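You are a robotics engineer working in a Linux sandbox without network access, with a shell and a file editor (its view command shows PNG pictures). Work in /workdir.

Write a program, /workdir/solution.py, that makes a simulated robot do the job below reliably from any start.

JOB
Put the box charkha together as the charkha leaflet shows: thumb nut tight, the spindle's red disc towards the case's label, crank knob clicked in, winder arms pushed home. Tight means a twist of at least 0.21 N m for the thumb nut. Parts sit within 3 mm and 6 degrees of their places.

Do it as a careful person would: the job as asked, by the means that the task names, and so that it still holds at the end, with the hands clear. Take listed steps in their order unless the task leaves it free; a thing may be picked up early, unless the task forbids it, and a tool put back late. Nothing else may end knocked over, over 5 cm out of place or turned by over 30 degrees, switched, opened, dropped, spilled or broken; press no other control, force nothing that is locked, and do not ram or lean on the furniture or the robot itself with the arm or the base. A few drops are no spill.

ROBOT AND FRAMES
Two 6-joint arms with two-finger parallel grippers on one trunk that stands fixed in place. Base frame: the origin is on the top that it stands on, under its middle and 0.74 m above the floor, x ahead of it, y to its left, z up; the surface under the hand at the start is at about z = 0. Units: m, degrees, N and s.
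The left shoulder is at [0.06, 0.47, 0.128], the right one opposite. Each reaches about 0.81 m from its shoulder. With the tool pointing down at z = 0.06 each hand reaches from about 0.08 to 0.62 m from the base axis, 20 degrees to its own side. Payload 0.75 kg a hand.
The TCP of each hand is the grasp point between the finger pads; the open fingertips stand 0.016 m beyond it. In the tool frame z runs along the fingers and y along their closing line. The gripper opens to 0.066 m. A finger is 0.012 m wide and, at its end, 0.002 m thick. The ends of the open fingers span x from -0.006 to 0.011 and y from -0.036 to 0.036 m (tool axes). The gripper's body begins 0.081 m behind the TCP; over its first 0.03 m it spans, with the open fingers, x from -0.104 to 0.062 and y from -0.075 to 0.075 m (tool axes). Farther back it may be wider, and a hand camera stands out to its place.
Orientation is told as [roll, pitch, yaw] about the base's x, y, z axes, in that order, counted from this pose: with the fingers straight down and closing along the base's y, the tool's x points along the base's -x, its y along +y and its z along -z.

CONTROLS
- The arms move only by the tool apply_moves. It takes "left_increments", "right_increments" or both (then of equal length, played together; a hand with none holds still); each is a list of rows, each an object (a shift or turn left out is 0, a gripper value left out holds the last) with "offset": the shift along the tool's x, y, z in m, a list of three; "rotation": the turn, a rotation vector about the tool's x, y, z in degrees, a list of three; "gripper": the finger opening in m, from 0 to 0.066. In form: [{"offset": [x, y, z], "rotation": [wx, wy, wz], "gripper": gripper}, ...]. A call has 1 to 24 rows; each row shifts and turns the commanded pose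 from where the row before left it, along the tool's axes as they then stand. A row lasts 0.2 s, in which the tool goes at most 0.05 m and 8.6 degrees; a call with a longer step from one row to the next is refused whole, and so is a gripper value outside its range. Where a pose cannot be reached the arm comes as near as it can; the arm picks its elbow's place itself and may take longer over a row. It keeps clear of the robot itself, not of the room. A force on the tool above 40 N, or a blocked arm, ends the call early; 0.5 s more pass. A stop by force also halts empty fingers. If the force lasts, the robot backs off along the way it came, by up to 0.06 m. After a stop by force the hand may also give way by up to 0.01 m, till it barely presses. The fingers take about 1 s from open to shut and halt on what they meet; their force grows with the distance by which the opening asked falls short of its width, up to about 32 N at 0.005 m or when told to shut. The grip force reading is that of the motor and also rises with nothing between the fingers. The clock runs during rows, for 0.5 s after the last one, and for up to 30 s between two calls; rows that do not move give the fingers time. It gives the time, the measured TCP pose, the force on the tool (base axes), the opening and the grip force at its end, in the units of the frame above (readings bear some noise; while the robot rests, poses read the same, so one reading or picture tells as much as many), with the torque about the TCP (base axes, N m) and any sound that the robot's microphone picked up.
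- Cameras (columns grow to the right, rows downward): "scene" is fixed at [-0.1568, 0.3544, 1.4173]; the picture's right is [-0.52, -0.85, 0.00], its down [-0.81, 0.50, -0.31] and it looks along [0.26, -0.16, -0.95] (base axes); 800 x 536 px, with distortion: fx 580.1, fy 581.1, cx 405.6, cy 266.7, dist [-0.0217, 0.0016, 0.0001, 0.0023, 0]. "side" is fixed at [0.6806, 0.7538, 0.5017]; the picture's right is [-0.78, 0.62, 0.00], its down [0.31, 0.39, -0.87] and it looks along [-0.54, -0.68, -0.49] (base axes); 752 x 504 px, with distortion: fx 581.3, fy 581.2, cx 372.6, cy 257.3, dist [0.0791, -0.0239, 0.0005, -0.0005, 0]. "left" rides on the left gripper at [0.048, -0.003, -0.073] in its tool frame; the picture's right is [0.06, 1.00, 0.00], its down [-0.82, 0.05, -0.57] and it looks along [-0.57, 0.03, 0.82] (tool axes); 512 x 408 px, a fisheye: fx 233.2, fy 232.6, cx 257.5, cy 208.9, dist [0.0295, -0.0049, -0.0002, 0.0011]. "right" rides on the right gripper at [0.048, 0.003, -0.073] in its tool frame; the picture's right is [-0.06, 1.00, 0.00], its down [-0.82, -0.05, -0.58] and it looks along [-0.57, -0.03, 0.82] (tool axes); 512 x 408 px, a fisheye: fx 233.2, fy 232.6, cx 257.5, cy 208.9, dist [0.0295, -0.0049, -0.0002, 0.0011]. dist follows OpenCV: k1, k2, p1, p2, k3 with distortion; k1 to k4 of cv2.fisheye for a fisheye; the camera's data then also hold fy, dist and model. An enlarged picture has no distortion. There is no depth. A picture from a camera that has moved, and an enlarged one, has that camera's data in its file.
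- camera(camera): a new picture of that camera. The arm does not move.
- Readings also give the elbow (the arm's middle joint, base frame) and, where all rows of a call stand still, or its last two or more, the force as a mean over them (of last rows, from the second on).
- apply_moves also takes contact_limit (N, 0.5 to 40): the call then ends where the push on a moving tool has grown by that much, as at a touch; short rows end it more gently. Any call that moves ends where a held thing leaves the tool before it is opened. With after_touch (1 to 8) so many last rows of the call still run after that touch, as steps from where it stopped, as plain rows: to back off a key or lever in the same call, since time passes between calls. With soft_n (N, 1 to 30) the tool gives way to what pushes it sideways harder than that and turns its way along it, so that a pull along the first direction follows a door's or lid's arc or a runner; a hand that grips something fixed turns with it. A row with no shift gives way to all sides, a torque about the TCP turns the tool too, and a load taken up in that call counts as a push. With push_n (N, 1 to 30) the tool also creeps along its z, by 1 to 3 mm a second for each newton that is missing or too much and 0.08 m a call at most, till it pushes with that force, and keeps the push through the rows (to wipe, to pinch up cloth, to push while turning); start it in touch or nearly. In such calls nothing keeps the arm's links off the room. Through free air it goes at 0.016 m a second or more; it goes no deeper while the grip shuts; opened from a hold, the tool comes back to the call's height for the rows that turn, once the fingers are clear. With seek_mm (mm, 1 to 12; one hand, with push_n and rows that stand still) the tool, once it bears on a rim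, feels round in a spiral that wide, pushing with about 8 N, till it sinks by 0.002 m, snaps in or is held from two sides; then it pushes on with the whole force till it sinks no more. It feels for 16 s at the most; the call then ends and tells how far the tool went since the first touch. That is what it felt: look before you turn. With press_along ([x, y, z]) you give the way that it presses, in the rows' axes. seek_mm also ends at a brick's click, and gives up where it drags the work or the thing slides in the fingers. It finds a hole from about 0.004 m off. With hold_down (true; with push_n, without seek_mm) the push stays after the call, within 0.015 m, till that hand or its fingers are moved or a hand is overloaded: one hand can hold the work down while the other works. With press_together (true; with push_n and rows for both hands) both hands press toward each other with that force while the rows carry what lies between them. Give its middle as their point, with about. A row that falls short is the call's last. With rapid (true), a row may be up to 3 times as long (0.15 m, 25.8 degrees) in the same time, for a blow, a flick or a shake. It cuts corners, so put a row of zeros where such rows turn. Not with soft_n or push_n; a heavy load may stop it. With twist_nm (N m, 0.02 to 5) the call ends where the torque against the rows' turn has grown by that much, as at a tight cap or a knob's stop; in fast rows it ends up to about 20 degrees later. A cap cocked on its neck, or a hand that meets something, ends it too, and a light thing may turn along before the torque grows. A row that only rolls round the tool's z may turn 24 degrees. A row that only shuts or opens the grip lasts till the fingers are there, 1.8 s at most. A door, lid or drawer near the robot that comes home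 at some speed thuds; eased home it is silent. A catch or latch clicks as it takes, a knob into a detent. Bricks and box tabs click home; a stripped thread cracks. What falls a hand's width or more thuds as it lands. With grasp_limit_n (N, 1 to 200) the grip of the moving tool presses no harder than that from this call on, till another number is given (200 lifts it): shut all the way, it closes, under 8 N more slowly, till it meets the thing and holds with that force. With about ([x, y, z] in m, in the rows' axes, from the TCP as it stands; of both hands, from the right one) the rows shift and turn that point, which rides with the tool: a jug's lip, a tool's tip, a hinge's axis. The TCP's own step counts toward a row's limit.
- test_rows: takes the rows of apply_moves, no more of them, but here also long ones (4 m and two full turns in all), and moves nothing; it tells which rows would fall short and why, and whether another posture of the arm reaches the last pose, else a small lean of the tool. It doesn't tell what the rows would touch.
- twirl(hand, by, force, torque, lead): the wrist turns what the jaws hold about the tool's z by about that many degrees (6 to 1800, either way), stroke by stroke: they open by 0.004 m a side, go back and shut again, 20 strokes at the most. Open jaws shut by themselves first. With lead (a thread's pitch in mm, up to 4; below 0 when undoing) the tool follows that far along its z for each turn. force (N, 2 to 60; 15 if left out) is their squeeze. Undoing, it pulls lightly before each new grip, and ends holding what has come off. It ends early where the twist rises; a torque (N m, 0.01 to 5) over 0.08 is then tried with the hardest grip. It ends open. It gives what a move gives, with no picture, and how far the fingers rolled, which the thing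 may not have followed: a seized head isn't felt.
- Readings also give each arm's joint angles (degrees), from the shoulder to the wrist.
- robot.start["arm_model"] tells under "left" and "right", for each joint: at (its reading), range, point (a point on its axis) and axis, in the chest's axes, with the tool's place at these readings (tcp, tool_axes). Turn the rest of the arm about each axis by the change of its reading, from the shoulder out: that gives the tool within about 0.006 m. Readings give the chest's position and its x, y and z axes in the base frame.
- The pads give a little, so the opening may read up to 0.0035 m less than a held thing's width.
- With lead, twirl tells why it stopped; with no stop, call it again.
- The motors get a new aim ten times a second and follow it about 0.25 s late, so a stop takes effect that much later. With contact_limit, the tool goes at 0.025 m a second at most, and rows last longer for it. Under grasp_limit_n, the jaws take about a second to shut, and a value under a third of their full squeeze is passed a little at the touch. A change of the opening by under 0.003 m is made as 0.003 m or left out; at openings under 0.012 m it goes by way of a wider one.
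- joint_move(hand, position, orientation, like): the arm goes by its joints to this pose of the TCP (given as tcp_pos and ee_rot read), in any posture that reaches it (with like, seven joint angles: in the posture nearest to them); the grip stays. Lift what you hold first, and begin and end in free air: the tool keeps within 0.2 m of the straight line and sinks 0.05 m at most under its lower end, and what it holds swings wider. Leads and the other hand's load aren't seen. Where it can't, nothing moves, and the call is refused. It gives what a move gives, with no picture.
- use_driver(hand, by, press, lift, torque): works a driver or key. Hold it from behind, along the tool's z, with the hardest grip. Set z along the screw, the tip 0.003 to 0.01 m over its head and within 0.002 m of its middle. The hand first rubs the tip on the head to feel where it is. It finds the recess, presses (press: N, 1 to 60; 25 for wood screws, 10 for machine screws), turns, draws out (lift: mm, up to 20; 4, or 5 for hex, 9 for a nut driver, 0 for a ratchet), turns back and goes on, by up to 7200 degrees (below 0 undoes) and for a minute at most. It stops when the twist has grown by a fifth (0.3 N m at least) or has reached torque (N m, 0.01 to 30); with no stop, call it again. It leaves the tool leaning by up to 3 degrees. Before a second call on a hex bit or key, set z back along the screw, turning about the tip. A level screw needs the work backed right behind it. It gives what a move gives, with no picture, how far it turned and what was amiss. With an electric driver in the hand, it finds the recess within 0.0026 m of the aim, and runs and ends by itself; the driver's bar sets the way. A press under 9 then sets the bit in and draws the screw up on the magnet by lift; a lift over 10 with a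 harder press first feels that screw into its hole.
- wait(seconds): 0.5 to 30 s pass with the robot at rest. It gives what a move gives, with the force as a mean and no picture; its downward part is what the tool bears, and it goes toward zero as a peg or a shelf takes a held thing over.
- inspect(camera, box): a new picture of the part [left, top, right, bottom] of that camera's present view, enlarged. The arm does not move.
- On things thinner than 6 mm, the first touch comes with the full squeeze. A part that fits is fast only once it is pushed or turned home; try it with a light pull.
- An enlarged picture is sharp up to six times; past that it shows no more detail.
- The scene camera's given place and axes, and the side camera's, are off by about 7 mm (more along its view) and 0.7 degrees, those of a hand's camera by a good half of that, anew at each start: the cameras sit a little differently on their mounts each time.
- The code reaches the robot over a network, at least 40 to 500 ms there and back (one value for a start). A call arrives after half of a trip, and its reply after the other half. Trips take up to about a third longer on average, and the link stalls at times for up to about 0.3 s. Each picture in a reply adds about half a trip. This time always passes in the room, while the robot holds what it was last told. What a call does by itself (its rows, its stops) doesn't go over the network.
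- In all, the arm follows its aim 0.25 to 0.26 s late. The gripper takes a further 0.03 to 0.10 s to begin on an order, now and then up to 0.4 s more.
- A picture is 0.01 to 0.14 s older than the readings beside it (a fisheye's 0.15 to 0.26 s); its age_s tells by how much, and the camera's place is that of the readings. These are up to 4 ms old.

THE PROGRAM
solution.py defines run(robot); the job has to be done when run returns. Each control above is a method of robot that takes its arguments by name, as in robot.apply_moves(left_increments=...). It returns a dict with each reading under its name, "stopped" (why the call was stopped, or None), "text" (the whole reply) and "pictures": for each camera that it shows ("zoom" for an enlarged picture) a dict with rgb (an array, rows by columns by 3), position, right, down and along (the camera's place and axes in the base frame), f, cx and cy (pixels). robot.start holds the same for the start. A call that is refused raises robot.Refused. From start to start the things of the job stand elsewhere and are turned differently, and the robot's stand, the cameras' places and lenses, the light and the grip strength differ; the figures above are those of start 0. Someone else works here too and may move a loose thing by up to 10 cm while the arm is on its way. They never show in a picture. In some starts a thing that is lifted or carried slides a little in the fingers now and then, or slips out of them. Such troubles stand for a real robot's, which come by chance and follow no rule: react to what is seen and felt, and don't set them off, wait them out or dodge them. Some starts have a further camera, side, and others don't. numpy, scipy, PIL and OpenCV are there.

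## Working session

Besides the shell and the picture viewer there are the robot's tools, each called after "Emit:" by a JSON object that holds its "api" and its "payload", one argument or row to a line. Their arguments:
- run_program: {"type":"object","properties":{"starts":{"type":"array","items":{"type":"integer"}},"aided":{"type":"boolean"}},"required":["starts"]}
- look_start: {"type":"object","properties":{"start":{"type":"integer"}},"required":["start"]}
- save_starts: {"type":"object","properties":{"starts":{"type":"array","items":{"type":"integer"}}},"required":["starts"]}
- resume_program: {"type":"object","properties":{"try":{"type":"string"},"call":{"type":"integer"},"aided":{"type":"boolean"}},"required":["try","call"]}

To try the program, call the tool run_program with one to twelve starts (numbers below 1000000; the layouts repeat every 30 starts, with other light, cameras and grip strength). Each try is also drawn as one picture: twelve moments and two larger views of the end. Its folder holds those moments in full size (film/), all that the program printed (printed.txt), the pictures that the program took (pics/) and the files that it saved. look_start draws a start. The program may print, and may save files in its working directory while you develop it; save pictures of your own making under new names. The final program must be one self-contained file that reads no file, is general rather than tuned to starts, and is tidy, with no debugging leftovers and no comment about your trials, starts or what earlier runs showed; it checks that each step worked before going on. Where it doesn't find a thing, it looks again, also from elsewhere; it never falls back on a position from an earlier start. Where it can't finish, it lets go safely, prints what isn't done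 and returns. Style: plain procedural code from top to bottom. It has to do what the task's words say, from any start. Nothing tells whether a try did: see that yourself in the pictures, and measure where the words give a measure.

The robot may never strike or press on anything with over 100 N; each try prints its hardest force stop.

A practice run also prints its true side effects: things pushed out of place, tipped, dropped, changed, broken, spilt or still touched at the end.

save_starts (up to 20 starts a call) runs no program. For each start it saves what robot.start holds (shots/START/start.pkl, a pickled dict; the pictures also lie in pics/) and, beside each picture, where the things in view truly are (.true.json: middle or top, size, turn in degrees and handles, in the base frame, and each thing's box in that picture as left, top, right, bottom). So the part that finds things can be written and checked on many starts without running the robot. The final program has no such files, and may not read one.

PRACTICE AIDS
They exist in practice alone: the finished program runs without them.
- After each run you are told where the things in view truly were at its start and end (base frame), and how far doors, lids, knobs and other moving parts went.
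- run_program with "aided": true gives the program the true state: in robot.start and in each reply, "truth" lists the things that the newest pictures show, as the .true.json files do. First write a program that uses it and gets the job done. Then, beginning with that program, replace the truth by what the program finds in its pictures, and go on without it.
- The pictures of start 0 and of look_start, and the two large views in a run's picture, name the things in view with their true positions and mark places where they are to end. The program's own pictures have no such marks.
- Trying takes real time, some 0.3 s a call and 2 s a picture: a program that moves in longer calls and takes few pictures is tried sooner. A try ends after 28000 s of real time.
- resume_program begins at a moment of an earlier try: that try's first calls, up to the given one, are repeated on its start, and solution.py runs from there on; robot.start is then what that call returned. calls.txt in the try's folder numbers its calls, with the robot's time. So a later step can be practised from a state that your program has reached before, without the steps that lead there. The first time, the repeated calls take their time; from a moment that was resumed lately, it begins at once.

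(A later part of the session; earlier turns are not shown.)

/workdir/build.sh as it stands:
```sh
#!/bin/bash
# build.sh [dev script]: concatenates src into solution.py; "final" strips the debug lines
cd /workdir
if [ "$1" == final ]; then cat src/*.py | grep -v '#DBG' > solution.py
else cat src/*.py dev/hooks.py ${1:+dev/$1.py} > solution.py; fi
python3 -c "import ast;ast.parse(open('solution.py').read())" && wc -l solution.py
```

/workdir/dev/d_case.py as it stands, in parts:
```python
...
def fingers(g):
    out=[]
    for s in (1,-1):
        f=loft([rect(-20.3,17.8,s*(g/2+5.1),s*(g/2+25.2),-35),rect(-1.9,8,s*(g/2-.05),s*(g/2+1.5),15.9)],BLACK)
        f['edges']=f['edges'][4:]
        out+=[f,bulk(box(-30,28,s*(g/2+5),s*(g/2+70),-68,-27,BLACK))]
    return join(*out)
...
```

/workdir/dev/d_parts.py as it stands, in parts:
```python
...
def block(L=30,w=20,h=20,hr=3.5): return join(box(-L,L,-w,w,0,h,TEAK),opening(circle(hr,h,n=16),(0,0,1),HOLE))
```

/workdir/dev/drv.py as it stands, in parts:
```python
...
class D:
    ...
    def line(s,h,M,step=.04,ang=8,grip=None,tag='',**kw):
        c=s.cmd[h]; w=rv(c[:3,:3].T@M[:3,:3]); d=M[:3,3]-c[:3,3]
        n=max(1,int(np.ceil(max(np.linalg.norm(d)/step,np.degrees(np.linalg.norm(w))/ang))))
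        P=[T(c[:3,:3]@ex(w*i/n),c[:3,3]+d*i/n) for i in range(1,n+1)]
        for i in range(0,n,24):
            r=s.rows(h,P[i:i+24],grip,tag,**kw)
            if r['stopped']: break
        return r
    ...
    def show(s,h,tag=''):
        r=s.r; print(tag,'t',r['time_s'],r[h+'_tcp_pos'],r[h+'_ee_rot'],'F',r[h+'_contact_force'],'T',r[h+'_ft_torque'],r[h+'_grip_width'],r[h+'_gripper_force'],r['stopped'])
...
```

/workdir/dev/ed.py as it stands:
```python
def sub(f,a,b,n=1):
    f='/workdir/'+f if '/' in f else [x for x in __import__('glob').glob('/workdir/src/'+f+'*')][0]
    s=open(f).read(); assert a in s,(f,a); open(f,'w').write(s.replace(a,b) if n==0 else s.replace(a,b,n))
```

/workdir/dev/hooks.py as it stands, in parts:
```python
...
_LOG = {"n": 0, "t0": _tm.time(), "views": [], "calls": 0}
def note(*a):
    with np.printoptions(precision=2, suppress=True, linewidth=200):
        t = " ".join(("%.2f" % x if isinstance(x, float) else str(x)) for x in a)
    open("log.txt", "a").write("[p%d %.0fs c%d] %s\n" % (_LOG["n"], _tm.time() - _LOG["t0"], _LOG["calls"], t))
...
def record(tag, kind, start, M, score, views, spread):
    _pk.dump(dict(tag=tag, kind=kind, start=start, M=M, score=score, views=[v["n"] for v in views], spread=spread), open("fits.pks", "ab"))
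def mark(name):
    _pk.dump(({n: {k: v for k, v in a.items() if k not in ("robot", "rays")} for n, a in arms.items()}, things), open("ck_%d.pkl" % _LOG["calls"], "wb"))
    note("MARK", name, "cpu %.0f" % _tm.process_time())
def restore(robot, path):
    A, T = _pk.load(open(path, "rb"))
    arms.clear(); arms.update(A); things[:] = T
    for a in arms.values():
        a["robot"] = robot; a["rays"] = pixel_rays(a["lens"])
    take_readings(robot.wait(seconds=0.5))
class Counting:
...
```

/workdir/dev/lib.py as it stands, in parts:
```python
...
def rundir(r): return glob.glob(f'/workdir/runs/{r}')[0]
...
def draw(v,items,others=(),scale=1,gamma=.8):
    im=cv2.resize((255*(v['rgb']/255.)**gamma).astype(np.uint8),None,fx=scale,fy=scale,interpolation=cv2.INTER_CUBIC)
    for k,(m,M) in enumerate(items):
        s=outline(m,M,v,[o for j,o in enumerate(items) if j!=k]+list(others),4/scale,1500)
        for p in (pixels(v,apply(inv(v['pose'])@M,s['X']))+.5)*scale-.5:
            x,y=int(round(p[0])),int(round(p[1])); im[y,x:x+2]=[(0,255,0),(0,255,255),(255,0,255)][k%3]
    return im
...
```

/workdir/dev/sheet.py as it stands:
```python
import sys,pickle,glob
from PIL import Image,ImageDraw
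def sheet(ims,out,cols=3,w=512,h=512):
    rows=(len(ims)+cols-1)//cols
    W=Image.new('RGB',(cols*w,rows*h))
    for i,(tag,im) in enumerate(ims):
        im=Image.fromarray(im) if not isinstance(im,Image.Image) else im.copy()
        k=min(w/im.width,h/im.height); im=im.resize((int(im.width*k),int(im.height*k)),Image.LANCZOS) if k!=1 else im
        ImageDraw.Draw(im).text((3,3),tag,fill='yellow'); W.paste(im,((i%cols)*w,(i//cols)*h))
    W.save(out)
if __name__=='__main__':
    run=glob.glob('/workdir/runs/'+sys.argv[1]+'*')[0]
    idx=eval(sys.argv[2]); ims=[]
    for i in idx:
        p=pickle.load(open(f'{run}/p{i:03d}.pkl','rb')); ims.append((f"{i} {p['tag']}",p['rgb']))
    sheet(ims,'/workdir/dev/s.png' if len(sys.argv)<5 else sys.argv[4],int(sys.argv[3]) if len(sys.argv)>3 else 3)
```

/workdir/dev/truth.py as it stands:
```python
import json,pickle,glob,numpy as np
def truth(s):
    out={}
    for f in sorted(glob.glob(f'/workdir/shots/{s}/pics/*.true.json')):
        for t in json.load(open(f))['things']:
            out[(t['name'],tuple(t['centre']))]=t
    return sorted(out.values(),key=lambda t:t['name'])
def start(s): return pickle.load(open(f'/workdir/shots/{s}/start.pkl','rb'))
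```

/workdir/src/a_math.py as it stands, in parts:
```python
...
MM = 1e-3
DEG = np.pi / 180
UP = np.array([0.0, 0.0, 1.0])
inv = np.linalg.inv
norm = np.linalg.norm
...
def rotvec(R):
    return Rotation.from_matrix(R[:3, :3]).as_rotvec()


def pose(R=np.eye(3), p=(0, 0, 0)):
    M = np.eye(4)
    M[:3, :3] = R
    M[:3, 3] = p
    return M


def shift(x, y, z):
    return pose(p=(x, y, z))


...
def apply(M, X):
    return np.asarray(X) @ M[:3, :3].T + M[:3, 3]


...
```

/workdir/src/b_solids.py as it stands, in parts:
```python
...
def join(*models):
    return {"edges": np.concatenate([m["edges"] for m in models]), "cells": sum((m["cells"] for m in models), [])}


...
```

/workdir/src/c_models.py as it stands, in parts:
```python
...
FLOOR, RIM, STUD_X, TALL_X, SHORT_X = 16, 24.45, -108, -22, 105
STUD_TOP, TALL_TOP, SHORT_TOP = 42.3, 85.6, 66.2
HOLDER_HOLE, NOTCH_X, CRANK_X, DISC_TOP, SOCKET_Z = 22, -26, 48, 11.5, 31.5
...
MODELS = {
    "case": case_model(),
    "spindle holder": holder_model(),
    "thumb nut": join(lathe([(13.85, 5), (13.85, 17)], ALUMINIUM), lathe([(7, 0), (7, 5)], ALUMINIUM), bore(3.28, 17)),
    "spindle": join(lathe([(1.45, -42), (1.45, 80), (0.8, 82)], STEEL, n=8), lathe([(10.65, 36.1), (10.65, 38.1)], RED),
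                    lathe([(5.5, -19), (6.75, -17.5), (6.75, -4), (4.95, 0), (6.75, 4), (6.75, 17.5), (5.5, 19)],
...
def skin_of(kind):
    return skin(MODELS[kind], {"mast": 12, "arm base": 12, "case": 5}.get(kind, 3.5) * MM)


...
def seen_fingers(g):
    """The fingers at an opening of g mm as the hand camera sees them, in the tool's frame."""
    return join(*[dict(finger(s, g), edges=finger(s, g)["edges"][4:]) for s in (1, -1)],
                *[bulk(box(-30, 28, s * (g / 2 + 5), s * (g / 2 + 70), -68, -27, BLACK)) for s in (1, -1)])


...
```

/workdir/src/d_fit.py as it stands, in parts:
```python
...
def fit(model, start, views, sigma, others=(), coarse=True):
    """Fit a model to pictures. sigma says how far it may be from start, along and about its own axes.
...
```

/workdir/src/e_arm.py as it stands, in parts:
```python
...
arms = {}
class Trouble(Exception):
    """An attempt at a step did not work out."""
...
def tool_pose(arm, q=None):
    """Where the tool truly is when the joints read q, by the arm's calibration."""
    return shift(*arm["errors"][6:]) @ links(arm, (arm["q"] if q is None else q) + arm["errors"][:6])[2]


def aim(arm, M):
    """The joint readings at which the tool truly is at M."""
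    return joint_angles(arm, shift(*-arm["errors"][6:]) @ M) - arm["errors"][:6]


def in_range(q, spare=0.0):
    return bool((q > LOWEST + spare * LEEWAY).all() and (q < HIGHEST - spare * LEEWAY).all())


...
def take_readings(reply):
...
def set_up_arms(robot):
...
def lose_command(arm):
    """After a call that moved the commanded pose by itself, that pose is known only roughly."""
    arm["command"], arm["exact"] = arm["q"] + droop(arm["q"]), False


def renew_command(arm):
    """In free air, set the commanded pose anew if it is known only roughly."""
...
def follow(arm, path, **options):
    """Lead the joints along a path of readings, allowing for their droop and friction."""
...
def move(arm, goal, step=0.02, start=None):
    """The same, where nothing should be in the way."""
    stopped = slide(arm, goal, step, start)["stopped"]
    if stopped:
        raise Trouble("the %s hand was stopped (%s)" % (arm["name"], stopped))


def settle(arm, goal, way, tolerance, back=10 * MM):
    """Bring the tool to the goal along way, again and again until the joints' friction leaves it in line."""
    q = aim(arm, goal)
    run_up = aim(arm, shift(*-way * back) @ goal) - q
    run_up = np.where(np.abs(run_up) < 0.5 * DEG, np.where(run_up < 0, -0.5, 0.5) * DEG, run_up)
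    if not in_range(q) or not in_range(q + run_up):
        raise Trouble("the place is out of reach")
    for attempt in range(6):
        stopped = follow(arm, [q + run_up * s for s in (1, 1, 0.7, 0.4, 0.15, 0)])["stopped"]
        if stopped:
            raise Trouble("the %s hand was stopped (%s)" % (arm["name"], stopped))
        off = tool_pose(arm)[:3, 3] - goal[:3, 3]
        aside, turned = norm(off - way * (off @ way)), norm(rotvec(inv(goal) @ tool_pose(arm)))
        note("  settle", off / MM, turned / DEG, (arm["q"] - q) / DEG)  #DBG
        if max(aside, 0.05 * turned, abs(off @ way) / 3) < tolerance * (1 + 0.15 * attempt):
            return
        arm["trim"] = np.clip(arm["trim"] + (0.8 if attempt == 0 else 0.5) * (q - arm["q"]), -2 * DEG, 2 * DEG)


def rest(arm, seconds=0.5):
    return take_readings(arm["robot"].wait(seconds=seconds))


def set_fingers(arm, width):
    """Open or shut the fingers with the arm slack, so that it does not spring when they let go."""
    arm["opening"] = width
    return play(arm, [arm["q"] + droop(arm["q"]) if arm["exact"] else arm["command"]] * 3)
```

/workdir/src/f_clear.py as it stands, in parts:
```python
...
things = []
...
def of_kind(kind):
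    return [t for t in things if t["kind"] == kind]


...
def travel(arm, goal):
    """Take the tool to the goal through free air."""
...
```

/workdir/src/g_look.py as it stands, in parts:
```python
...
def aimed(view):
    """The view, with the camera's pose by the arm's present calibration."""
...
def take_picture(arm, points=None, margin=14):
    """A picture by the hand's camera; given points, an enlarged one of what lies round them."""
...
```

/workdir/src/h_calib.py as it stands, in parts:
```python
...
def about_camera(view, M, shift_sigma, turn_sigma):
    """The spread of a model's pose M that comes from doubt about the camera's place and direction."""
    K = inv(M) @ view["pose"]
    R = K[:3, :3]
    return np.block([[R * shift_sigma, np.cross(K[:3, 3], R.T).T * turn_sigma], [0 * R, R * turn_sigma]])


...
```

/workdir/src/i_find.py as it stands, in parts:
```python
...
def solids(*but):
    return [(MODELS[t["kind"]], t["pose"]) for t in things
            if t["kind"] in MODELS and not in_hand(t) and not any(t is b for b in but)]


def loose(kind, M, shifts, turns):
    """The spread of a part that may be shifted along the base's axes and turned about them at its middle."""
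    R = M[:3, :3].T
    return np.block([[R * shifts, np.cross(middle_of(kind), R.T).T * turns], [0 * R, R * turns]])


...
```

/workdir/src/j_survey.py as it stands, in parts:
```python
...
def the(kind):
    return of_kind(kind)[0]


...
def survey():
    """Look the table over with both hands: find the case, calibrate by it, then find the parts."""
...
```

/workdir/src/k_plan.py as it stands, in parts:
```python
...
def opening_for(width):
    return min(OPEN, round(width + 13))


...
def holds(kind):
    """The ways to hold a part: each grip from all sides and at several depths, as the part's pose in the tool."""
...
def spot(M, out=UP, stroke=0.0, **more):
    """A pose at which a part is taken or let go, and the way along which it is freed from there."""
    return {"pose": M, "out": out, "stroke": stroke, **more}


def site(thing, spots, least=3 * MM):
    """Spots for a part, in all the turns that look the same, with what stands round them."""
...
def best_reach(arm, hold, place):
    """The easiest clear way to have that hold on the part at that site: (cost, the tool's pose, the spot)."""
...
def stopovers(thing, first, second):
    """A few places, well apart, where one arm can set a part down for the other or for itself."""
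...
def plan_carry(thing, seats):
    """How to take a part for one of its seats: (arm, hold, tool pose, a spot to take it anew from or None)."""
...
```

```bash
cd /workdir/dev && python3 - <<'EOF'
from ed import sub
sub('k_','''    for rank, p in sorted((rank, tuple(p)) for pair in pairs * (best[0] > floor) for rank, p in enumerate(stopovers(thing, *pair))):
''','''    places = [(rank, tuple(p)) for pair in pairs if best[0] > floor for rank, p in enumerate(stopovers(thing, *pair))]
    for rank, p in sorted(places):
''')
EOF
(timeout 2500 python3 t_plan.py "range(0,15)" > o1.txt 2>&1 &) ; (timeout 2500 python3 t_plan.py "range(15,30)" > o2.txt 2>&1 &)
cd /workdir && cat > src/l_handle.py <<'EOF'


# ---------------------------------------------------------------- taking and putting down

PINCH = np.array([2, 0, 10]) * MM


def above(M, height, way=UP):
    return shift(*way * height) @ M


def place_of(thing):
    """Where a part is, on the table or in a hand."""
    for arm in arms.values():
        if arm["held"] is thing:
            return tool_pose(arm) @ thing["grip"]
    return thing["pose"]


def close_up(arm, kind, M, margin=16):
    return take_picture(arm, apply(M, skin_of(kind)), margin)


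def look_closely(arm, thing):
    """Measure anew where a part lies. Returns how well it fits there."""
    kind, M = thing["kind"], thing["pose"]
    rest(arm)
    view = close_up(arm, kind, M, 22)
    spread = loose(kind, M, np.array([3, 3, 1.5]) * MM, np.array([0.3, 0.3, 3]) * DEG)
    seen, score, _ = fit(MODELS[kind], M, [view], spread, solids(thing))
    note("  look", kind, score, (seen - M)[:3, 3] / MM, M[:3, :3] @ rotvec(inv(M) @ seen) / DEG)  #DBG
    record("look", kind, M, seen, score, [view], spread)  #DBG
    if score > 0.45:
        thing["pose"] = seen
    return score


def forget(thing):
    things[:] = [t for t in things if t is not thing]


def check_hold(arm):
    thing = arm["held"]
    if not max(0.3 * thing["width"], thing["width"] - 6) < arm["width"] < thing["width"] + 4:
        raise Trouble("the %s is not held as it should be" % thing["kind"])


def measure_grip(arm, doubt, views=()):
    """Fit the held part in the picture, to see how it sits in the fingers."""
    thing = arm["held"]
    kind, start = thing["kind"], place_of(thing)
    views = [*views, close_up(arm, kind, start)]
    K = inv(thing["grip"])
    R, shifts, turns = K[:3, :3], np.array([1.5, 0.6, 1.2]) * MM, np.array([0.6, 2.5, 1.2]) * DEG
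    spread = doubt * np.block([[R * shifts, np.cross(apply(K, PINCH), R.T).T * turns], [0 * R, R * turns]])
    seen, score, _ = fit(MODELS[kind], start, views, spread, solids())
    moved = inv(tool_pose(arm)) @ seen @ K
    note("  grip", kind, score, (apply(moved, PINCH) - PINCH) / MM, rotvec(moved) / DEG, "w", arm["width"])  #DBG
    record("grip", kind, start, seen, score, views, spread)  #DBG
    if score > 0.4:
        thing["grip"] = inv(tool_pose(arm)) @ seen
    return score


def pick(arm, thing, hold, M):
    """Come down on a part, measuring it on the way, and lift it."""
    free, planned = thing.get("stuck") or spot(None), thing["pose"]
    arm["opening"] = opening_for(hold["width"])
    travel(arm, above(M, 40 * MM))
    if look_closely(arm, thing) < 0.45:
        forget(thing)
        raise Trouble("the %s is not where it was" % thing["kind"])
    M = thing["pose"] @ inv(planned) @ M
    thing["failed"] = [*thing.get("failed", ()), id(hold)]
    settle(arm, above(M, 18 * MM), -UP, 0.8 * MM)
    move(arm, M, 4 * MM, above(M, 18 * MM))
    off = inv(M) @ tool_pose(arm)
    note("  at grasp", off[:3, 3] / MM, rotvec(off) / DEG)  #DBG
    if norm(off[:3, 3]) > 5 * MM:
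        raise Trouble("the fingers do not get down to the %s" % thing["kind"])
    set_fingers(arm, 0)
    centred = np.eye(4)
    centred[1, 3] = off[1, 3]
    thing.update(grip=centred @ inv(tool_pose(arm)) @ thing["pose"], width=hold["width"])
    arm["held"] = thing
    check_hold(arm)
    move(arm, above(tool_pose(arm), free["stroke"] + 20 * MM, free["out"]), 8 * MM)
    rest(arm)
    check_hold(arm)
    measure_grip(arm, 1)
    thing.pop("stuck", None)
    thing["failed"].pop()


def let_go(arm, lift=35 * MM):
    """Open the fingers and draw the hand straight up."""
    thing = arm["held"]
    thing["pose"] = place_of(thing)
    arm["held"] = None
    set_fingers(arm, opening_for(thing["width"]))
    move(arm, above(tool_pose(arm), lift), 6 * MM)
    renew_command(arm)


def reach_with_load(arm, spots):
    """The tool's pose, and the spot, for putting down what the hand holds."""
    thing = arm["held"]
    _, M, s = best_reach(arm, thing, site(thing, spots, -1 * MM))
    if M is None:
        raise Trouble("the %s sits badly in the fingers" % thing["kind"])
    return M, s


def set_down(arm, where):
    thing = arm["held"]
    M, where = reach_with_load(arm, [where])
    travel(arm, above(M, 22 * MM))
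    rest(arm)
    check_hold(arm)
    measure_grip(arm, 1)
    M = where["pose"] @ inv(thing["grip"])
    settle(arm, above(M, 10 * MM), -UP, 2 * MM)
    move(arm, above(M, -3 * MM), 3 * MM, above(M, 10 * MM))
    note("  set down", (tool_pose(arm) - M)[:3, 3] / MM)  #DBG
    let_go(arm)
    stance = where["pose"]
    thing["pose"] = shift(*(thing["pose"] - stance)[:2, 3], 0) @ stance
    thing["failed"] = []
    look_closely(arm, thing)


def fetch(kind, seats):
    """Get a part of this kind into a hand that can fit it, setting it down on the way if need be."""
    for _ in range(4):
        thing = min((t for t in of_kind(kind) if not t["fitted"]), key=lambda t: len(t.get("failed", ())))
        arm, hold, M, stopover = plan_carry(thing, seats)
        pick(arm, thing, hold, M)
        if stopover is None:
            return arm
        set_down(arm, stopover)
    raise Trouble("the %s does not get into the right hand" % kind)
EOF
cat > src/m_fitting.py <<'EOF'


# ---------------------------------------------------------------- fitting a part to its seat

def seat(base, R, p, stroke, way=UP, **more):
    """A spot given in the frame of the thing that takes the part, in mm."""
    local = pose(R, np.multiply(p, MM))
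    return spot(base["pose"] @ local, base["pose"][:3, :3] @ way, stroke * MM, base=base, way=np.array(way, float), **more)


def measure_base(arm, base, mouth, wide, doubt):
    """Where the thing that takes the part is, as this hand sees it just now."""
    kind, start = base.get("look", base["kind"]), base["pose"]
    views = [wide, take_picture(arm, mouth + 25 * MM * np.vstack([np.eye(3), -np.eye(3)]))]
    spread = about_camera(wide, start, 1.5 * MM * doubt, 0.3 * DEG * doubt)
    if kind != "case":
        own = loose(base["kind"], start, np.array([1, 1, 0.5]) * MM, np.array([0.3, 0.3, 3]) * DEG)
        spread = np.linalg.cholesky(spread @ spread.T + doubt ** 2 * own @ own.T)
    seen, score, _ = fit(MODELS[kind], start, views, spread, solids(base))
    note("  base", kind, score, (apply(seen @ inv(start), mouth) - mouth) / MM, start[:3, :3] @ rotvec(inv(start) @ seen) / DEG)  #DBG
    record("base", kind, start, seen, score, views, spread)  #DBG
    if score < 0.4:
        raise Trouble("the %s is not seen clearly" % base["kind"])
    shift_assembly(seen @ inv(start), base)


def shift_assembly(change, base):
    """What is fitted moves with the thing that was measured."""
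    for thing in things:
        if thing is base or thing["fitted"] and base["kind"] == "case":
            thing["pose"] = change @ thing["pose"]


def line_up(arm, seats):
    """Bring the held part before its seat, in line with it. Returns the tool's pose at the seat, and the seat."""
    thing = arm["held"]
    M, s = reach_with_load(arm, seats)
    base, local = s["base"], inv(s["base"]["pose"]) @ s["pose"]
    travel(arm, above(above(M, s["stroke"] + 15 * MM, s["out"]), 18 * MM))
    for doubt in (1.5, 0.5, 0.4, 0.4):
        rest(arm)
        check_hold(arm)
        wide = take_picture(arm)
        measure_grip(arm, doubt, [wide])
        measure_base(arm, base, apply(above(s["pose"], s["stroke"], s["out"]), s.get("tip", 0 * UP)), aimed(wide), doubt)
        s = dict(s, pose=base["pose"] @ local, out=base["pose"][:3, :3] @ s["way"])
        M, before = s["pose"] @ inv(thing["grip"]), M
        change = (M - before)[:3, 3]
        aside = norm(change - s["out"] * (change @ s["out"]))
        note("  change", change / MM, rotvec(inv(before) @ M) / DEG)  #DBG
        if doubt < 1 and aside < 0.4 * MM:
            break
        settle(arm, above(M, s["stroke"] + 5 * MM, s["out"]), -s["out"], 0.3 * MM)
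    return M, s


def short_of(arm, M, s):
    return (tool_pose(arm) - M)[:3, 3] @ s["out"]


def slip_on(arm, M, s, depth=7 * MM):
    """Run the part so far onto its seat in one even move."""
    start = above(M, s["stroke"] + 5 * MM, s["out"])
    approach(arm, start, -s["out"], beyond=5 * MM + depth)
    short = short_of(arm, M, s) - (s["stroke"] - depth)
    note("  slip on", short / MM, (tool_pose(arm) - M)[:3, 3] / MM, arm["force"])  #DBG
    return short < depth - 3.5 * MM


def slide_home(arm, M, s, extra=3 * MM):
    move(arm, above(M, -extra, s["out"]), 4 * MM, above(M, short_of(arm, M, s), s["out"]))
    note("  home", short_of(arm, M, s) / MM, (tool_pose(arm) - M)[:3, 3] / MM, arm["force"])  #DBG
    return short_of(arm, M, s)
EOF
cd dev; python3 - <<'EOF'
from ed import sub
s=open('/workdir/src/e_arm.py').read()
i=s.index('def settle'); j=s.index('def rest')
s=s[:i]+'''def approach(arm, goal, way, beyond=0.0):
    """Draw back, then run up to the goal along way, and so far past it, with every joint turning one way."""
    q = aim(arm, goal)
    run_up = aim(arm, shift(*-way * 10 * MM) @ goal) - q
    run_up = np.where(np.abs(run_up) < 0.5 * DEG, np.where(run_up < 0, -0.5, 0.5) * DEG, run_up)
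    path = [q + run_up * s for s in (1, 1, 0.7, 0.4, 0.15, 0)]
    path += [aim(arm, shift(*way * d) @ goal) for d in np.linspace(0, beyond, 1 + int(beyond / (2 * MM)))[1:]]
    if not all(in_range(q) for q in path):
        raise Trouble("the place is out of reach")
    stopped = follow(arm, path)["stopped"]
    if stopped:
        raise Trouble("the %s hand was stopped (%s)" % (arm["name"], stopped))


def settle(arm, goal, way, tolerance):
    """Approach the goal again and again, trimming the command, until the joints' friction leaves the tool in line."""
    q = aim(arm, goal)
    for attempt in range(6):
        approach(arm, goal, way)
        off = tool_pose(arm)[:3, 3] - goal[:3, 3]
        aside, turned = norm(off - way * (off @ way)), norm(rotvec(inv(goal) @ tool_pose(arm)))
        note("    settle", off / MM, turned / DEG, (arm["q"] - q) / DEG)  #DBG
        if max(aside, 0.05 * turned, abs(off @ way) / 3) < tolerance * (1 + 0.15 * attempt):
            return
        arm["trim"] = np.clip(arm["trim"] + (0.8 if attempt == 0 else 0.5) * (q - arm["q"]), -2 * DEG, 2 * DEG)


'''+s[j:]
open('/workdir/src/e_arm.py','w').write(s)
EOF
cat > x_a.py <<'EOF'
def run(robot):
    robot = Counting(robot)
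    set_up_arms(robot)
    survey()
    mark("surveyed")
    case = the("case")
    try:
        seats = [seat(case, np.eye(3), (STUD_X - HOLDER_HOLE, 0, FLOOR), STUD_TOP - FLOOR, tip=np.array([22, 0, 0]) * MM)]
        arm = fetch("spindle holder", seats)
        mark("fetched")
        M, s = line_up(arm, seats)
        mark("lined")
        if slip_on(arm, M, s):
            slide_home(arm, M, s)
            thing = arm["held"]
            let_go(arm)
            look_closely(arm, thing)
            thing["fitted"] = True
            mark("holder")
    except Trouble as e:
        note("TROUBLE", e)
EOF
cd ..; ./build.sh x_a; sleep 200; cat dev/o1.txt dev/o2.txt
```

```text
1720 solution.py
src:1437: RuntimeWarning: invalid value encountered in scalar subtract
0 nut r2.3/22>l0.2/0 6s | bush r2.8/37 6s | knob r4.2/18>r2.3/41 17s | arm r5.0/37!-4>r0.2/0 10s | arm l3.4/37>l0.2/0 6s | arm l3.7/37>l0.6/15 6s
1 knob l3.7/3>l2.4/48 10s | arm l1.6/29 1s
2 nut r1.5/0>l0.2/0 5s | knob l4.1/3>l2.4/41 17s | arm l3.8/37>l0.2/0 7s
15 nut r1.5/0>l0.2/0 5s | knob r4.2/3>r2.3/41 11s | arm r2.8/30>r0.2/0 7s | arm l4.0/37>l0.2/0 7s
16 nut r1.5/0>l0.2/0 4s | bush r3.9/37>l0.5/0 7s | knob r3.6/3>r2.3/41 10s | arm l2.5/22>l0.2/0 5s | arm l2.0/15>r0.2/0 8s | arm l1.6/22 1s
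src:1437: RuntimeWarning: invalid value encountered in scalar subtract
17 holder l2.6/22>l0.4/0 2s | nut r1.5/0>l0.2/0 4s | knob l3.7/3>l2.4/41 11s | arm l3.3/29>l0.6/15 6s
18 nut r1.5/0>l0.2/0 5s | knob r2.4/48 3s | arm l2.3/22>l0.2/0 4s
```

Emit:
{"api": "run_program", "payload": {
  "starts": [28,21]
}}

```text
start 28: the program ran to its end; ended at 147 s after 90 calls; force stops 0; side effects: none; picture: runs/015_start28/film.png
truly, at the start (base frame, m): brass bush middle [0.503, 0.185, 0.006], turned 113.0 degrees; brass bush middle [0.351, -0.228, 0.006], turned -39.0 degrees; large wheel middle [0.235, -0.269, 0.016], turned -67.0 degrees; small wheel middle [0.495, -0.327, 0.02], turned -177.0 degrees; spindle holder middle [0.46, 0.27, 0.023], turned -136.0 degrees; spindle middle [0.427, 0.068, 0.021], turned 173.0 degrees; winder hub middle [0.346, 0.346, 0.021], turned -98.0 degrees; winder arm middle [0.197, 0.329, 0.02], turned 77.0 degrees; winder arm middle [0.437, 0.395, 0.02], turned -17.0 degrees; winder arm middle [0.501, 0.099, 0.02], turned -56.0 degrees; winder arm middle [0.178, 0.187, 0.02], turned -113.0 degrees; crank knob middle [0.477, -0.141, 0.009], turned -111.0 degrees; thumb nut middle [0.453, -0.237, 0.009], turned 80.0 degrees; charkha case middle [0.3, 0.03, 0.043], turned -90.0 degrees; knob block middle [0.476, -0.097, 0.01], turned -103.0 degrees; spindle rest middle [0.425, 0.048, 0.013], turned -97.0 degrees
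truly, at the end (base frame, m): brass bush middle [0.503, 0.185, 0.006], turned 113.0 degrees; brass bush middle [0.351, -0.228, 0.006], turned -39.0 degrees; large wheel middle [0.235, -0.269, 0.016], turned -67.0 degrees; small wheel middle [0.495, -0.327, 0.02], turned -177.0 degrees; spindle holder middle [0.3, 0.159, 0.04], turned -90.0 degrees; spindle middle [0.427, 0.068, 0.021], turned 173.0 degrees; winder hub middle [0.346, 0.346, 0.021], turned -98.0 degrees; winder arm middle [0.197, 0.329, 0.02], turned 77.0 degrees; winder arm middle [0.437, 0.395, 0.02], turned -17.0 degrees; winder arm middle [0.501, 0.099, 0.02], turned -56.0 degrees; winder arm middle [0.178, 0.187, 0.02], turned -113.0 degrees; crank knob middle [0.477, -0.141, 0.009], turned -111.0 degrees; thumb nut middle [0.453, -0.237, 0.009], turned 80.0 degrees; charkha case middle [0.3, 0.03, 0.043], turned -90.0 degrees; spindle rest middle [0.425, 0.048, 0.013], turned -97.0 degrees; dobby lag middle [0.335, -0.478, 0.009], turned 0.0 degrees

start 21: the program ran to its end; ended at 146 s after 100 calls; force stops 0; side effects: none; picture: runs/015_start21/film.png
truly, at the start (base frame, m): brass bush middle [0.493, 0.015, 0.006], turned 41.0 degrees; brass bush middle [0.487, 0.065, 0.006], turned 120.0 degrees; large wheel middle [0.249, -0.222, 0.016], turned 169.0 degrees; small wheel middle [0.498, -0.268, 0.02], turned 69.0 degrees; spindle holder middle [0.438, 0.286, 0.023], turned 176.0 degrees; spindle middle [0.458, 0.156, 0.021], turned 171.0 degrees; winder hub middle [0.403, 0.456, 0.021], turned -176.0 degrees; winder arm middle [0.346, 0.361, 0.02], turned -84.0 degrees; winder arm middle [0.164, 0.292, 0.02], turned 179.0 degrees; winder arm middle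 [0.575, 0.407, 0.02], turned -66.0 degrees; winder arm middle [0.208, 0.411, 0.02], turned 90.0 degrees; crank knob middle [0.441, -0.043, 0.009], turned 112.0 degrees; thumb nut middle [0.429, -0.112, 0.009], turned -156.0 degrees; knob block middle [0.49, -0.045, 0.01], turned -90.0 degrees; charkha case middle [0.3, 0.08, 0.043], turned -90.0 degrees; spindle rest middle [0.455, 0.136, 0.013], turned -99.0 degrees
truly, at the end (base frame, m): brass bush middle [0.493, 0.015, 0.006], turned 41.0 degrees; brass bush middle [0.487, 0.065, 0.006], turned 120.0 degrees; large wheel middle [0.249, -0.222, 0.016], turned 169.0 degrees; small wheel middle [0.498, -0.268, 0.02], turned 69.0 degrees; spindle holder middle [0.3, 0.21, 0.04], turned -90.0 degrees; spindle middle [0.458, 0.156, 0.021], turned 171.0 degrees; winder hub middle [0.403, 0.456, 0.021], turned -176.0 degrees; winder arm middle [0.346, 0.361, 0.02], turned -84.0 degrees; winder arm middle [0.164, 0.292, 0.02], turned 179.0 degrees; winder arm middle [0.575, 0.407, 0.02], turned -66.0 degrees; winder arm middle [0.208, 0.411, 0.02], turned 90.0 degrees; crank knob middle [0.441, -0.043, 0.009], turned 112.0 degrees; thumb nut middle [0.429, -0.112, 0.009], turned -156.0 degrees; charkha case middle [0.3, 0.08, 0.043], turned -90.0 degrees; spindle rest middle [0.455, 0.136, 0.013], turned -99.0 degrees; dobby lag middle [0.335, -0.428, 0.009], turned 0.0 degrees
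```

```bash
cd /workdir; for d in runs/015*; do echo $d; grep -v found $d/log.txt | cut -c1-190; done; cat dev/o1.txt dev/o2.txt | grep -E "FAIL|!"
```

```text
runs/015_start21
[p4 20s c10] mount right [ 0.15  2.42  0.82 -0.05  2.22 -1.28] [np.float64(0.77), np.float64(0.7), np.float64(0.77)]
[p16 74s c34] mount left [-2.88 -0.31  5.78 -2.46 -2.18  6.28] [np.float64(0.42), np.float64(0.74), np.float64(0.74)]
[p28 156s c59] case [0.3  0.08] -90.68 [-1.35  0.06 -0.37  1.83 -0.95 -0.47 -1.74  1.79 -1.89] [-1.82 -0.45  0.24  4.13  2.29 -0.45  1.74 -1.79 -2.32]
[p28 172s c59] MARK surveyed cpu 16
[p28 175s c59] plan spindle holder 0.47 left goal width 58 depth 0.27 least 3.00 tilt 0.01
[p29 200s c63]   look spindle holder 0.87 [-0.82  0.54 -0.15] [0.1  0.01 0.1 ]
[p29 202s c64]     settle [ 0.14  0.88 -0.29] 0.25 [ 0.21 -0.11  0.24 -0.21 -0.29  0.27]
[p29 206s c65]     settle [ 0.64 -0.04  0.32] 0.21 [-0.02  0.16 -0.32  0.13  0.33 -0.14]
[p29 208s c66]   at grasp [ 0.31  0.58 -0.36] [-0.12  0.13  0.02]
[p30 217s c70]   grip spindle holder 0.81 [-0.69  0.51  0.41] [-0.23 -0.61  0.39] w 57.50
[p30 217s c70] MARK fetched cpu 19
[p32 233s c74]   grip spindle holder 0.60 [-0.02  0.08  0.13] [ 0.01 -0.    0.01] w 57.50
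[p33 235s c75]   base case 0.80 [-0.56  0.2  -0.47] [ 0.06 -0.03 -0.08]
[p33 235s c75]   change [-0.46  0.19 -0.33] [ 0.02 -0.05  0.08]
[p33 239s c76]     settle [-0.35 -0.19 -0.16] 0.21 [-0.03 -0.04  0.1  -0.06 -0.13  0.19]
[p33 242s c77]     settle [-0.61  0.81 -1.49] 0.45 [-0.06  0.21  0.02  0.14  0.19 -0.04]
[p33 247s c78]     settle [-0.76 -0.5   0.14] 0.02 [-0.14 -0.04  0.03  0.01  0.   -0.16]
[p33 249s c79]     settle [ 0.85 -0.19  0.44] 0.13 [ 0.11  0.03 -0.14 -0.06  0.03  0.22]
[p33 253s c80]     settle [-1.06 -0.38 -0.68] 0.14 [-0.09 -0.01  0.17 -0.16 -0.17 -0.02]
[p33 258s c81]     settle [0.46 0.43 0.44] 0.59 [ 0.2  -0.18  0.17 -0.22 -0.23 -0.19]
[p35 265s c84]   grip spindle holder 0.61 [ 0.02 -0.   -0.05] [0.06 0.06 0.01] w 57.50
[p36 267s c85]   base case 0.85 [0.46 0.19 0.17] [ 0.06 -0.04  0.02]
[p36 267s c85]   change [0.47 0.21 0.12] [-0.01 -0.12 -0.03]
[p36 270s c86]     settle [ 0.34  0.4  -0.06] 0.32 [-0.07  0.06 -0.08  0.32  0.14 -0.13]
[p36 274s c87]     settle [-0.6  -0.76  0.01] 0.37 [-0.04 -0.04  0.06 -0.23 -0.15 -0.21]
[p36 279s c88]     settle [-0.38 -0.39 -0.28] 0.28 [-0.16  0.1  -0.08  0.16  0.1  -0.04]
[p36 282s c89]     settle [-0.4  -0.35 -0.09] 0.34 [ 0.06 -0.1   0.17 -0.31 -0.25  0.13]
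[p36 286s c90]     settle [-0.07  0.03 -0.39] 0.27 [-0.04  0.13 -0.09  0.07  0.14 -0.27]
[p38 291s c93]   grip spindle holder 0.60 [-0.02 -0.   -0.  ] [-0.    0.03 -0.01] w 57.50
[p39 293s c94]   base case 0.87 [-0.12 -0.22  0.09] [-0.01  0.02  0.01]
[p39 293s c94]   change [-0.12 -0.24  0.09] [-0.02 -0.02 -0.  ]
[p39 293s c94] MARK lined cpu 19
[p39 297s c95]   slip on -0.50 [ 0.05  0.29 18.8 ] [0.  0.2 1.6]
[p39 300s c96]   home -0.15 [-0.04  0.8  -0.15] [-0.9  2.  13.2]
[p40 307s c100]   look spindle holder 0.61 [-0.05 -0.41  0.39] [ 0.01  0.1  -0.07]
[p40 307s c100] MARK holder cpu 19
runs/015_start28
[p4 22s c10] mount right [ 0.55 -0.43 -0.15  0.45  0.19 -5.99] [np.float64(0.73), np.float64(0.73), np.float64(0.73)]
[p16 80s c34] mount left [-1.87  3.07  3.11  4.71  0.49  0.03] [np.float64(0.9), np.float64(0.9), np.float64(0.9)]
[p28 165s c59] case [0.3  0.03] -90.30 [-0.37 -0.06 -0.01  0.04 -1.66 -4.34 -0.52  0.57 -1.17] [-0.57 -0.3   0.52  1.1  -0.33 -0.89  0.52 -0.57 -0.56]
[p28 179s c59] MARK surveyed cpu 15
[p28 181s c59] plan spindle holder 0.46 left goal width 58 depth 0.27 least 3.00 tilt 0.01
[p29 207s c63]   look spindle holder 0.73 [ 0.15 -0.14 -0.17] [-0.14 -0.1   0.39]
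[p29 209s c64]     settle [ 1.37 -0.87 -0.  ] 0.43 [-0.08  0.04 -0.07  0.18 -0.37 -0.11]
[p29 212s c65]     settle [-0.71  0.85 -0.78] 0.40 [-0.01  0.11 -0.01  0.16  0.27 -0.03]
[p29 214s c66]     settle [-0.91  0.76  0.74] 0.24 [-0.   -0.15  0.1   0.07  0.24 -0.18]
[p29 218s c67]     settle [-0.2   0.36 -0.25] 0.11 [ 0.07 -0.02  0.08 -0.11 -0.03  0.17]
[p29 220s c68]   at grasp [ 0.6  -0.04 -0.07] [-0.11  0.09  0.06]
[p30 229s c72]   grip spindle holder 0.81 [ 0.39 -0.24  0.29] [-0.    0.05  0.13] w 57.50
[p30 229s c72] MARK fetched cpu 17
[p32 244s c76]   grip spindle holder 0.57 [-0.21  0.03  0.07] [-0.29 -0.22  0.08] w 57.50
[p33 246s c77]   base case 0.73 [ 0.21 -0.39  0.  ] [-0.15 -0.19  0.  ]
[p33 246s c77]   change [ 0.26 -0.24  0.07] [ 0.1   0.07 -0.08]
[p33 249s c78]     settle [ 0.11  0.35 -0.19] 0.12 [ 0.02  0.05 -0.03  0.04  0.1  -0.01]
[p33 253s c79]     settle [-0.59  0.45 -0.99] 0.18 [-0.01  0.07  0.11 -0.04  0.   -0.01]
[p33 257s c80]     settle [ 0.2   0.05 -0.17] 0.12 [ 0.    0.01  0.02  0.05 -0.06 -0.12]
[p35 265s c83]   grip spindle holder 0.53 [ 0.08 -0.07  0.01] [-0.06  0.01  0.04] w 57.50
[p36 267s c84]   base case 0.76 [-0.33  0.17 -0.06] [ 0.05  0.   -0.02]
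[p36 267s c84]   change [-0.25  0.1  -0.05] [ 0.06  0.05 -0.03]
[p36 267s c84] MARK lined cpu 18
[p36 273s c85]   slip on 0.38 [-0.34 -0.08 19.68] [-0.1  0.4  0.4]
[p36 277s c86]   home 0.40 [ 0.36 -0.91  0.4 ] [-2.7  1.3  8.7]
[p37 286s c90]   look spindle holder 0.60 [-0.06  0.02 -0.43] [0.27 0.15 0.06]
[p37 286s c90] MARK holder cpu 18
0 nut r2.3/22>l0.2/0 6s | bush r2.8/37 6s | knob r4.2/18>r2.3/41 17s | arm r5.0/37!-4>r0.2/0 10s | arm l3.4/37>l0.2/0 6s | arm l3.7/37>l0.6/15 6s
```

```bash
cd /workdir/dev; python3 - <<'EOF'
from ed import sub
sub('e_','''    for attempt in range(6):
        approach(arm, goal, way)''','''    for attempt in range(3):
        approach(arm, goal, way)''')
sub('e_','''        if max(aside, 0.05 * turned, abs(off @ way) / 3) < tolerance * (1 + 0.15 * attempt):
            return
        arm["trim"] = np.clip(arm["trim"] + (0.8 if attempt == 0 else 0.5) * (q - arm["q"]), -2 * DEG, 2 * DEG)
''','''        arm["trim"] = np.clip(arm["trim"] + (q - arm["q"]) / (attempt + 2), -2 * DEG, 2 * DEG)
        if max(aside, 0.07 * turned, abs(off @ way) / 2) < tolerance:
            return
''')
sub('m_','-s["out"], 0.3 * MM)','-s["out"], 0.8 * MM)')
sub('m_','aside < 0.4 * MM','aside < 0.8 * MM')
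sub('l_','-UP, 0.8 * MM)','-UP, 1.2 * MM)')
EOF
cat > x_a.py <<'EOF'
def run(robot):
    robot = Counting(robot); _LOG["calls"] = 90
    restore(robot, "/workdir/runs/015_start28/ck_90.pkl")
    case = the("case")
    try:
        seats = [seat(case, np.eye(3), (STUD_X, 0, FLOOR + 11.7), STUD_TOP - FLOOR - 11.7)]
        arm = fetch("thumb nut", seats)
        mark("fetched")
        M, s = line_up(arm, seats)
        mark("lined")
        slip_on(arm, M, s)
        mark("on")
        q0 = arm["q"].copy()
        for k in range(3):
            r = take_readings(robot.twirl(hand=arm["name"], by=360, force=15, torque=0.3, lead=1.0))
            note("twirl", r["text"][:300], (tool_pose(arm) - M)[:3, 3] / MM, arm["width"], np.degrees(arm["q"]))
            lose_command(arm)
            rest(arm); v = take_picture(arm, apply(s["pose"], skin_of("thumb nut")), 40)
    except Trouble as e:
        note("TROUBLE", e)
EOF
cd ..; ./build.sh x_a; tail -3 runs/015_start28/calls.txt | cut -c1-200
```

```text
1719 solution.py
88 145.4 s apply_moves
89 146.7 s wait
90 147.0 s inspect
```

Emit:
{"api": "resume_program", "payload": {
  "try": "015_start28",
  "call": 90
}}

```text
start 28: the program ran to its end; ended at 159 s after 5 calls; force stops 0; side effects: none; picture: runs/016_start28/film.png
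truly, at the start (base frame, m): brass bush middle [0.503, 0.185, 0.006], turned 113.0 degrees; brass bush middle [0.351, -0.228, 0.006], turned -39.0 degrees; large wheel middle [0.235, -0.269, 0.016], turned -67.0 degrees; small wheel middle [0.495, -0.327, 0.02], turned -177.0 degrees; spindle holder middle [0.46, 0.27, 0.023], turned -136.0 degrees; spindle middle [0.427, 0.068, 0.021], turned 173.0 degrees; winder hub middle [0.346, 0.346, 0.021], turned -98.0 degrees; winder arm middle [0.197, 0.329, 0.02], turned 77.0 degrees; winder arm middle [0.437, 0.395, 0.02], turned -17.0 degrees; winder arm middle [0.501, 0.099, 0.02], turned -56.0 degrees; winder arm middle [0.178, 0.187, 0.02], turned -113.0 degrees; crank knob middle [0.477, -0.141, 0.009], turned -111.0 degrees; thumb nut middle [0.453, -0.237, 0.009], turned 80.0 degrees; charkha case middle [0.3, 0.03, 0.043], turned -90.0 degrees; knob block middle [0.476, -0.097, 0.01], turned -103.0 degrees; spindle rest middle [0.425, 0.048, 0.013], turned -97.0 degrees
truly, at the end (base frame, m): brass bush middle [0.503, 0.185, 0.006], turned 113.0 degrees; brass bush middle [0.351, -0.228, 0.006], turned -39.0 degrees; large wheel middle [0.235, -0.269, 0.016], turned -67.0 degrees; small wheel middle [0.495, -0.327, 0.02], turned -177.0 degrees; spindle holder middle [0.3, 0.159, 0.04], turned -90.0 degrees; spindle middle [0.427, 0.068, 0.021], turned 173.0 degrees; winder hub middle [0.346, 0.346, 0.021], turned -98.0 degrees; winder arm middle [0.197, 0.329, 0.02], turned 77.0 degrees; winder arm middle [0.437, 0.395, 0.02], turned -17.0 degrees; winder arm middle [0.501, 0.099, 0.02], turned -56.0 degrees; winder arm middle [0.178, 0.187, 0.02], turned -113.0 degrees; crank knob middle [0.477,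 -0.141, 0.009], turned -111.0 degrees; thumb nut middle [0.453, -0.237, 0.009], turned 80.0 degrees; knob block middle [0.476, -0.097, 0.01], turned -103.0 degrees; dobby lag middle [0.335, -0.422, 0.009], turned 0.0 degrees; dobby lag middle [0.335, -0.478, 0.009], turned 0.0 degrees
solution.py:1437: RuntimeWarning: invalid value encountered in scalar subtract
  first = cheapest(usable * bool(second[1]), between, best[0] - second[0] - REGRASP_COST)
```

```bash
cd /workdir; d=$(ls -d runs/016*); cut -c1-420 $d/log.txt; grep -A14 "twirl" $d/replies.txt | head -24 | cut -c1-400
```

```text
[p0 197s c91] plan thumb nut 1.47 right [ 0.29 -0.01  0.02] width 27.70 depth 0.00 least 3.00 tilt 0.00
[p1 209s c95]   look thumb nut 0.44 [-0.5   0.37  0.61] [-0.    0.01 -1.05]
[p1 209s c95] TROUBLE the thumb nut is not where it was
```

```bash
cd /workdir/dev; python3 - <<'EOF'
s=open('lib.py').read()
s+='''
def stream(f):
    out=[]
    if os.path.exists(f):
        with open(f,'rb') as h:
            try:
                while True: out.append(pickle.load(h))
            except Exception: pass
    return out
def record(*a): pass
def load(run):
    d=rundir(run); V=stream(d+'/views.pks')
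    F=[f for f in sorted(glob.glob(d+'/pics/*.png'),key=lambda f:int(os.path.basename(f).split('_')[0])) if not os.path.basename(f).startswith('000_')]
    F=F[len(F)-len(V):]
    for v,f in zip(V,F): v['file']=f
    return V,stream(d+'/fits.pks')
def ready(v):
    if 'rgb' not in v: v['rgb']=np.array(Image.open(v['file']).convert('RGB'))
    a={'errors':v['errors'],'shoulder':v['shoulder']}
    v['tool']=tool_pose(a,v['q']); v['pose']=v['tool']@v['mount']
    v['hand']=[(seen_fingers(round(v['width'])),np.eye(4))]+([(MODELS[v['held'][0]],v['held'][1])] if v['held'] else [])
    v['hiders']=[(m,v['tool']@M) for m,M in v['hand']]
    return v
def others_of(v,kind,M):
    return [(MODELS[k],P) for k,P,f in v['things'] if not (k==kind.replace('wheel with hole','large wheel') and norm(P[:3,3]-M[:3,3])<.012)]
'''
open('lib.py','w').write(s)
EOF
cat > show.py <<'EOF'
# show.py RUN "[picture numbers]" [cols] [size]: pictures with the fits that used them
from lib import *
ims=[]
for spec in sys.argv[1].split('+'):
  run,idx=spec.split(':')
  V,F=load(run)
  for n in eval(idx):
    v=ready(V[n]); fs=[f for f in F if v['n'] in f['views']]
    items=[(MODELS[f['kind']],f['M']) for f in fs]
    o=others_of(v,fs[-1]['kind'],fs[-1]['start']) if fs else []
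    ims.append(('%s %d '%(run,v['n'])+' '.join('%s %.2f'%(f['tag'],f['score']) for f in fs),draw(v,items,o) if 'RAW' not in os.environ else v['rgb']))
c=int(sys.argv[2]) if len(sys.argv)>2 else 3; w=int(sys.argv[3]) if len(sys.argv)>3 else 512
sheet(ims,'/workdir/dev/s.png',min(c,len(ims)),w,w)
EOF
python3 show.py "016*:[0]+015_start28:[28,29,30,31,32]"; cat o1.txt o2.txt | grep -E "FAIL|!"; wc -l o?.txt
```

```text
0 nut r2.3/22>l0.2/0 6s | bush r2.8/37 6s | knob r4.2/18>r2.3/41 17s | arm r5.0/37!-4>r0.2/0 10s | arm l3.4/37>l0.2/0 6s | arm l3.7/37>l0.6/15 6s
29 FAIL no hand can take the spindle holder [-0. 27.] 0s | nut r1.5/0>l0.2/0 4s | knob r4.0/11>r2.3/41 11s
  16 o1.txt
  16 o2.txt
  32 total
```

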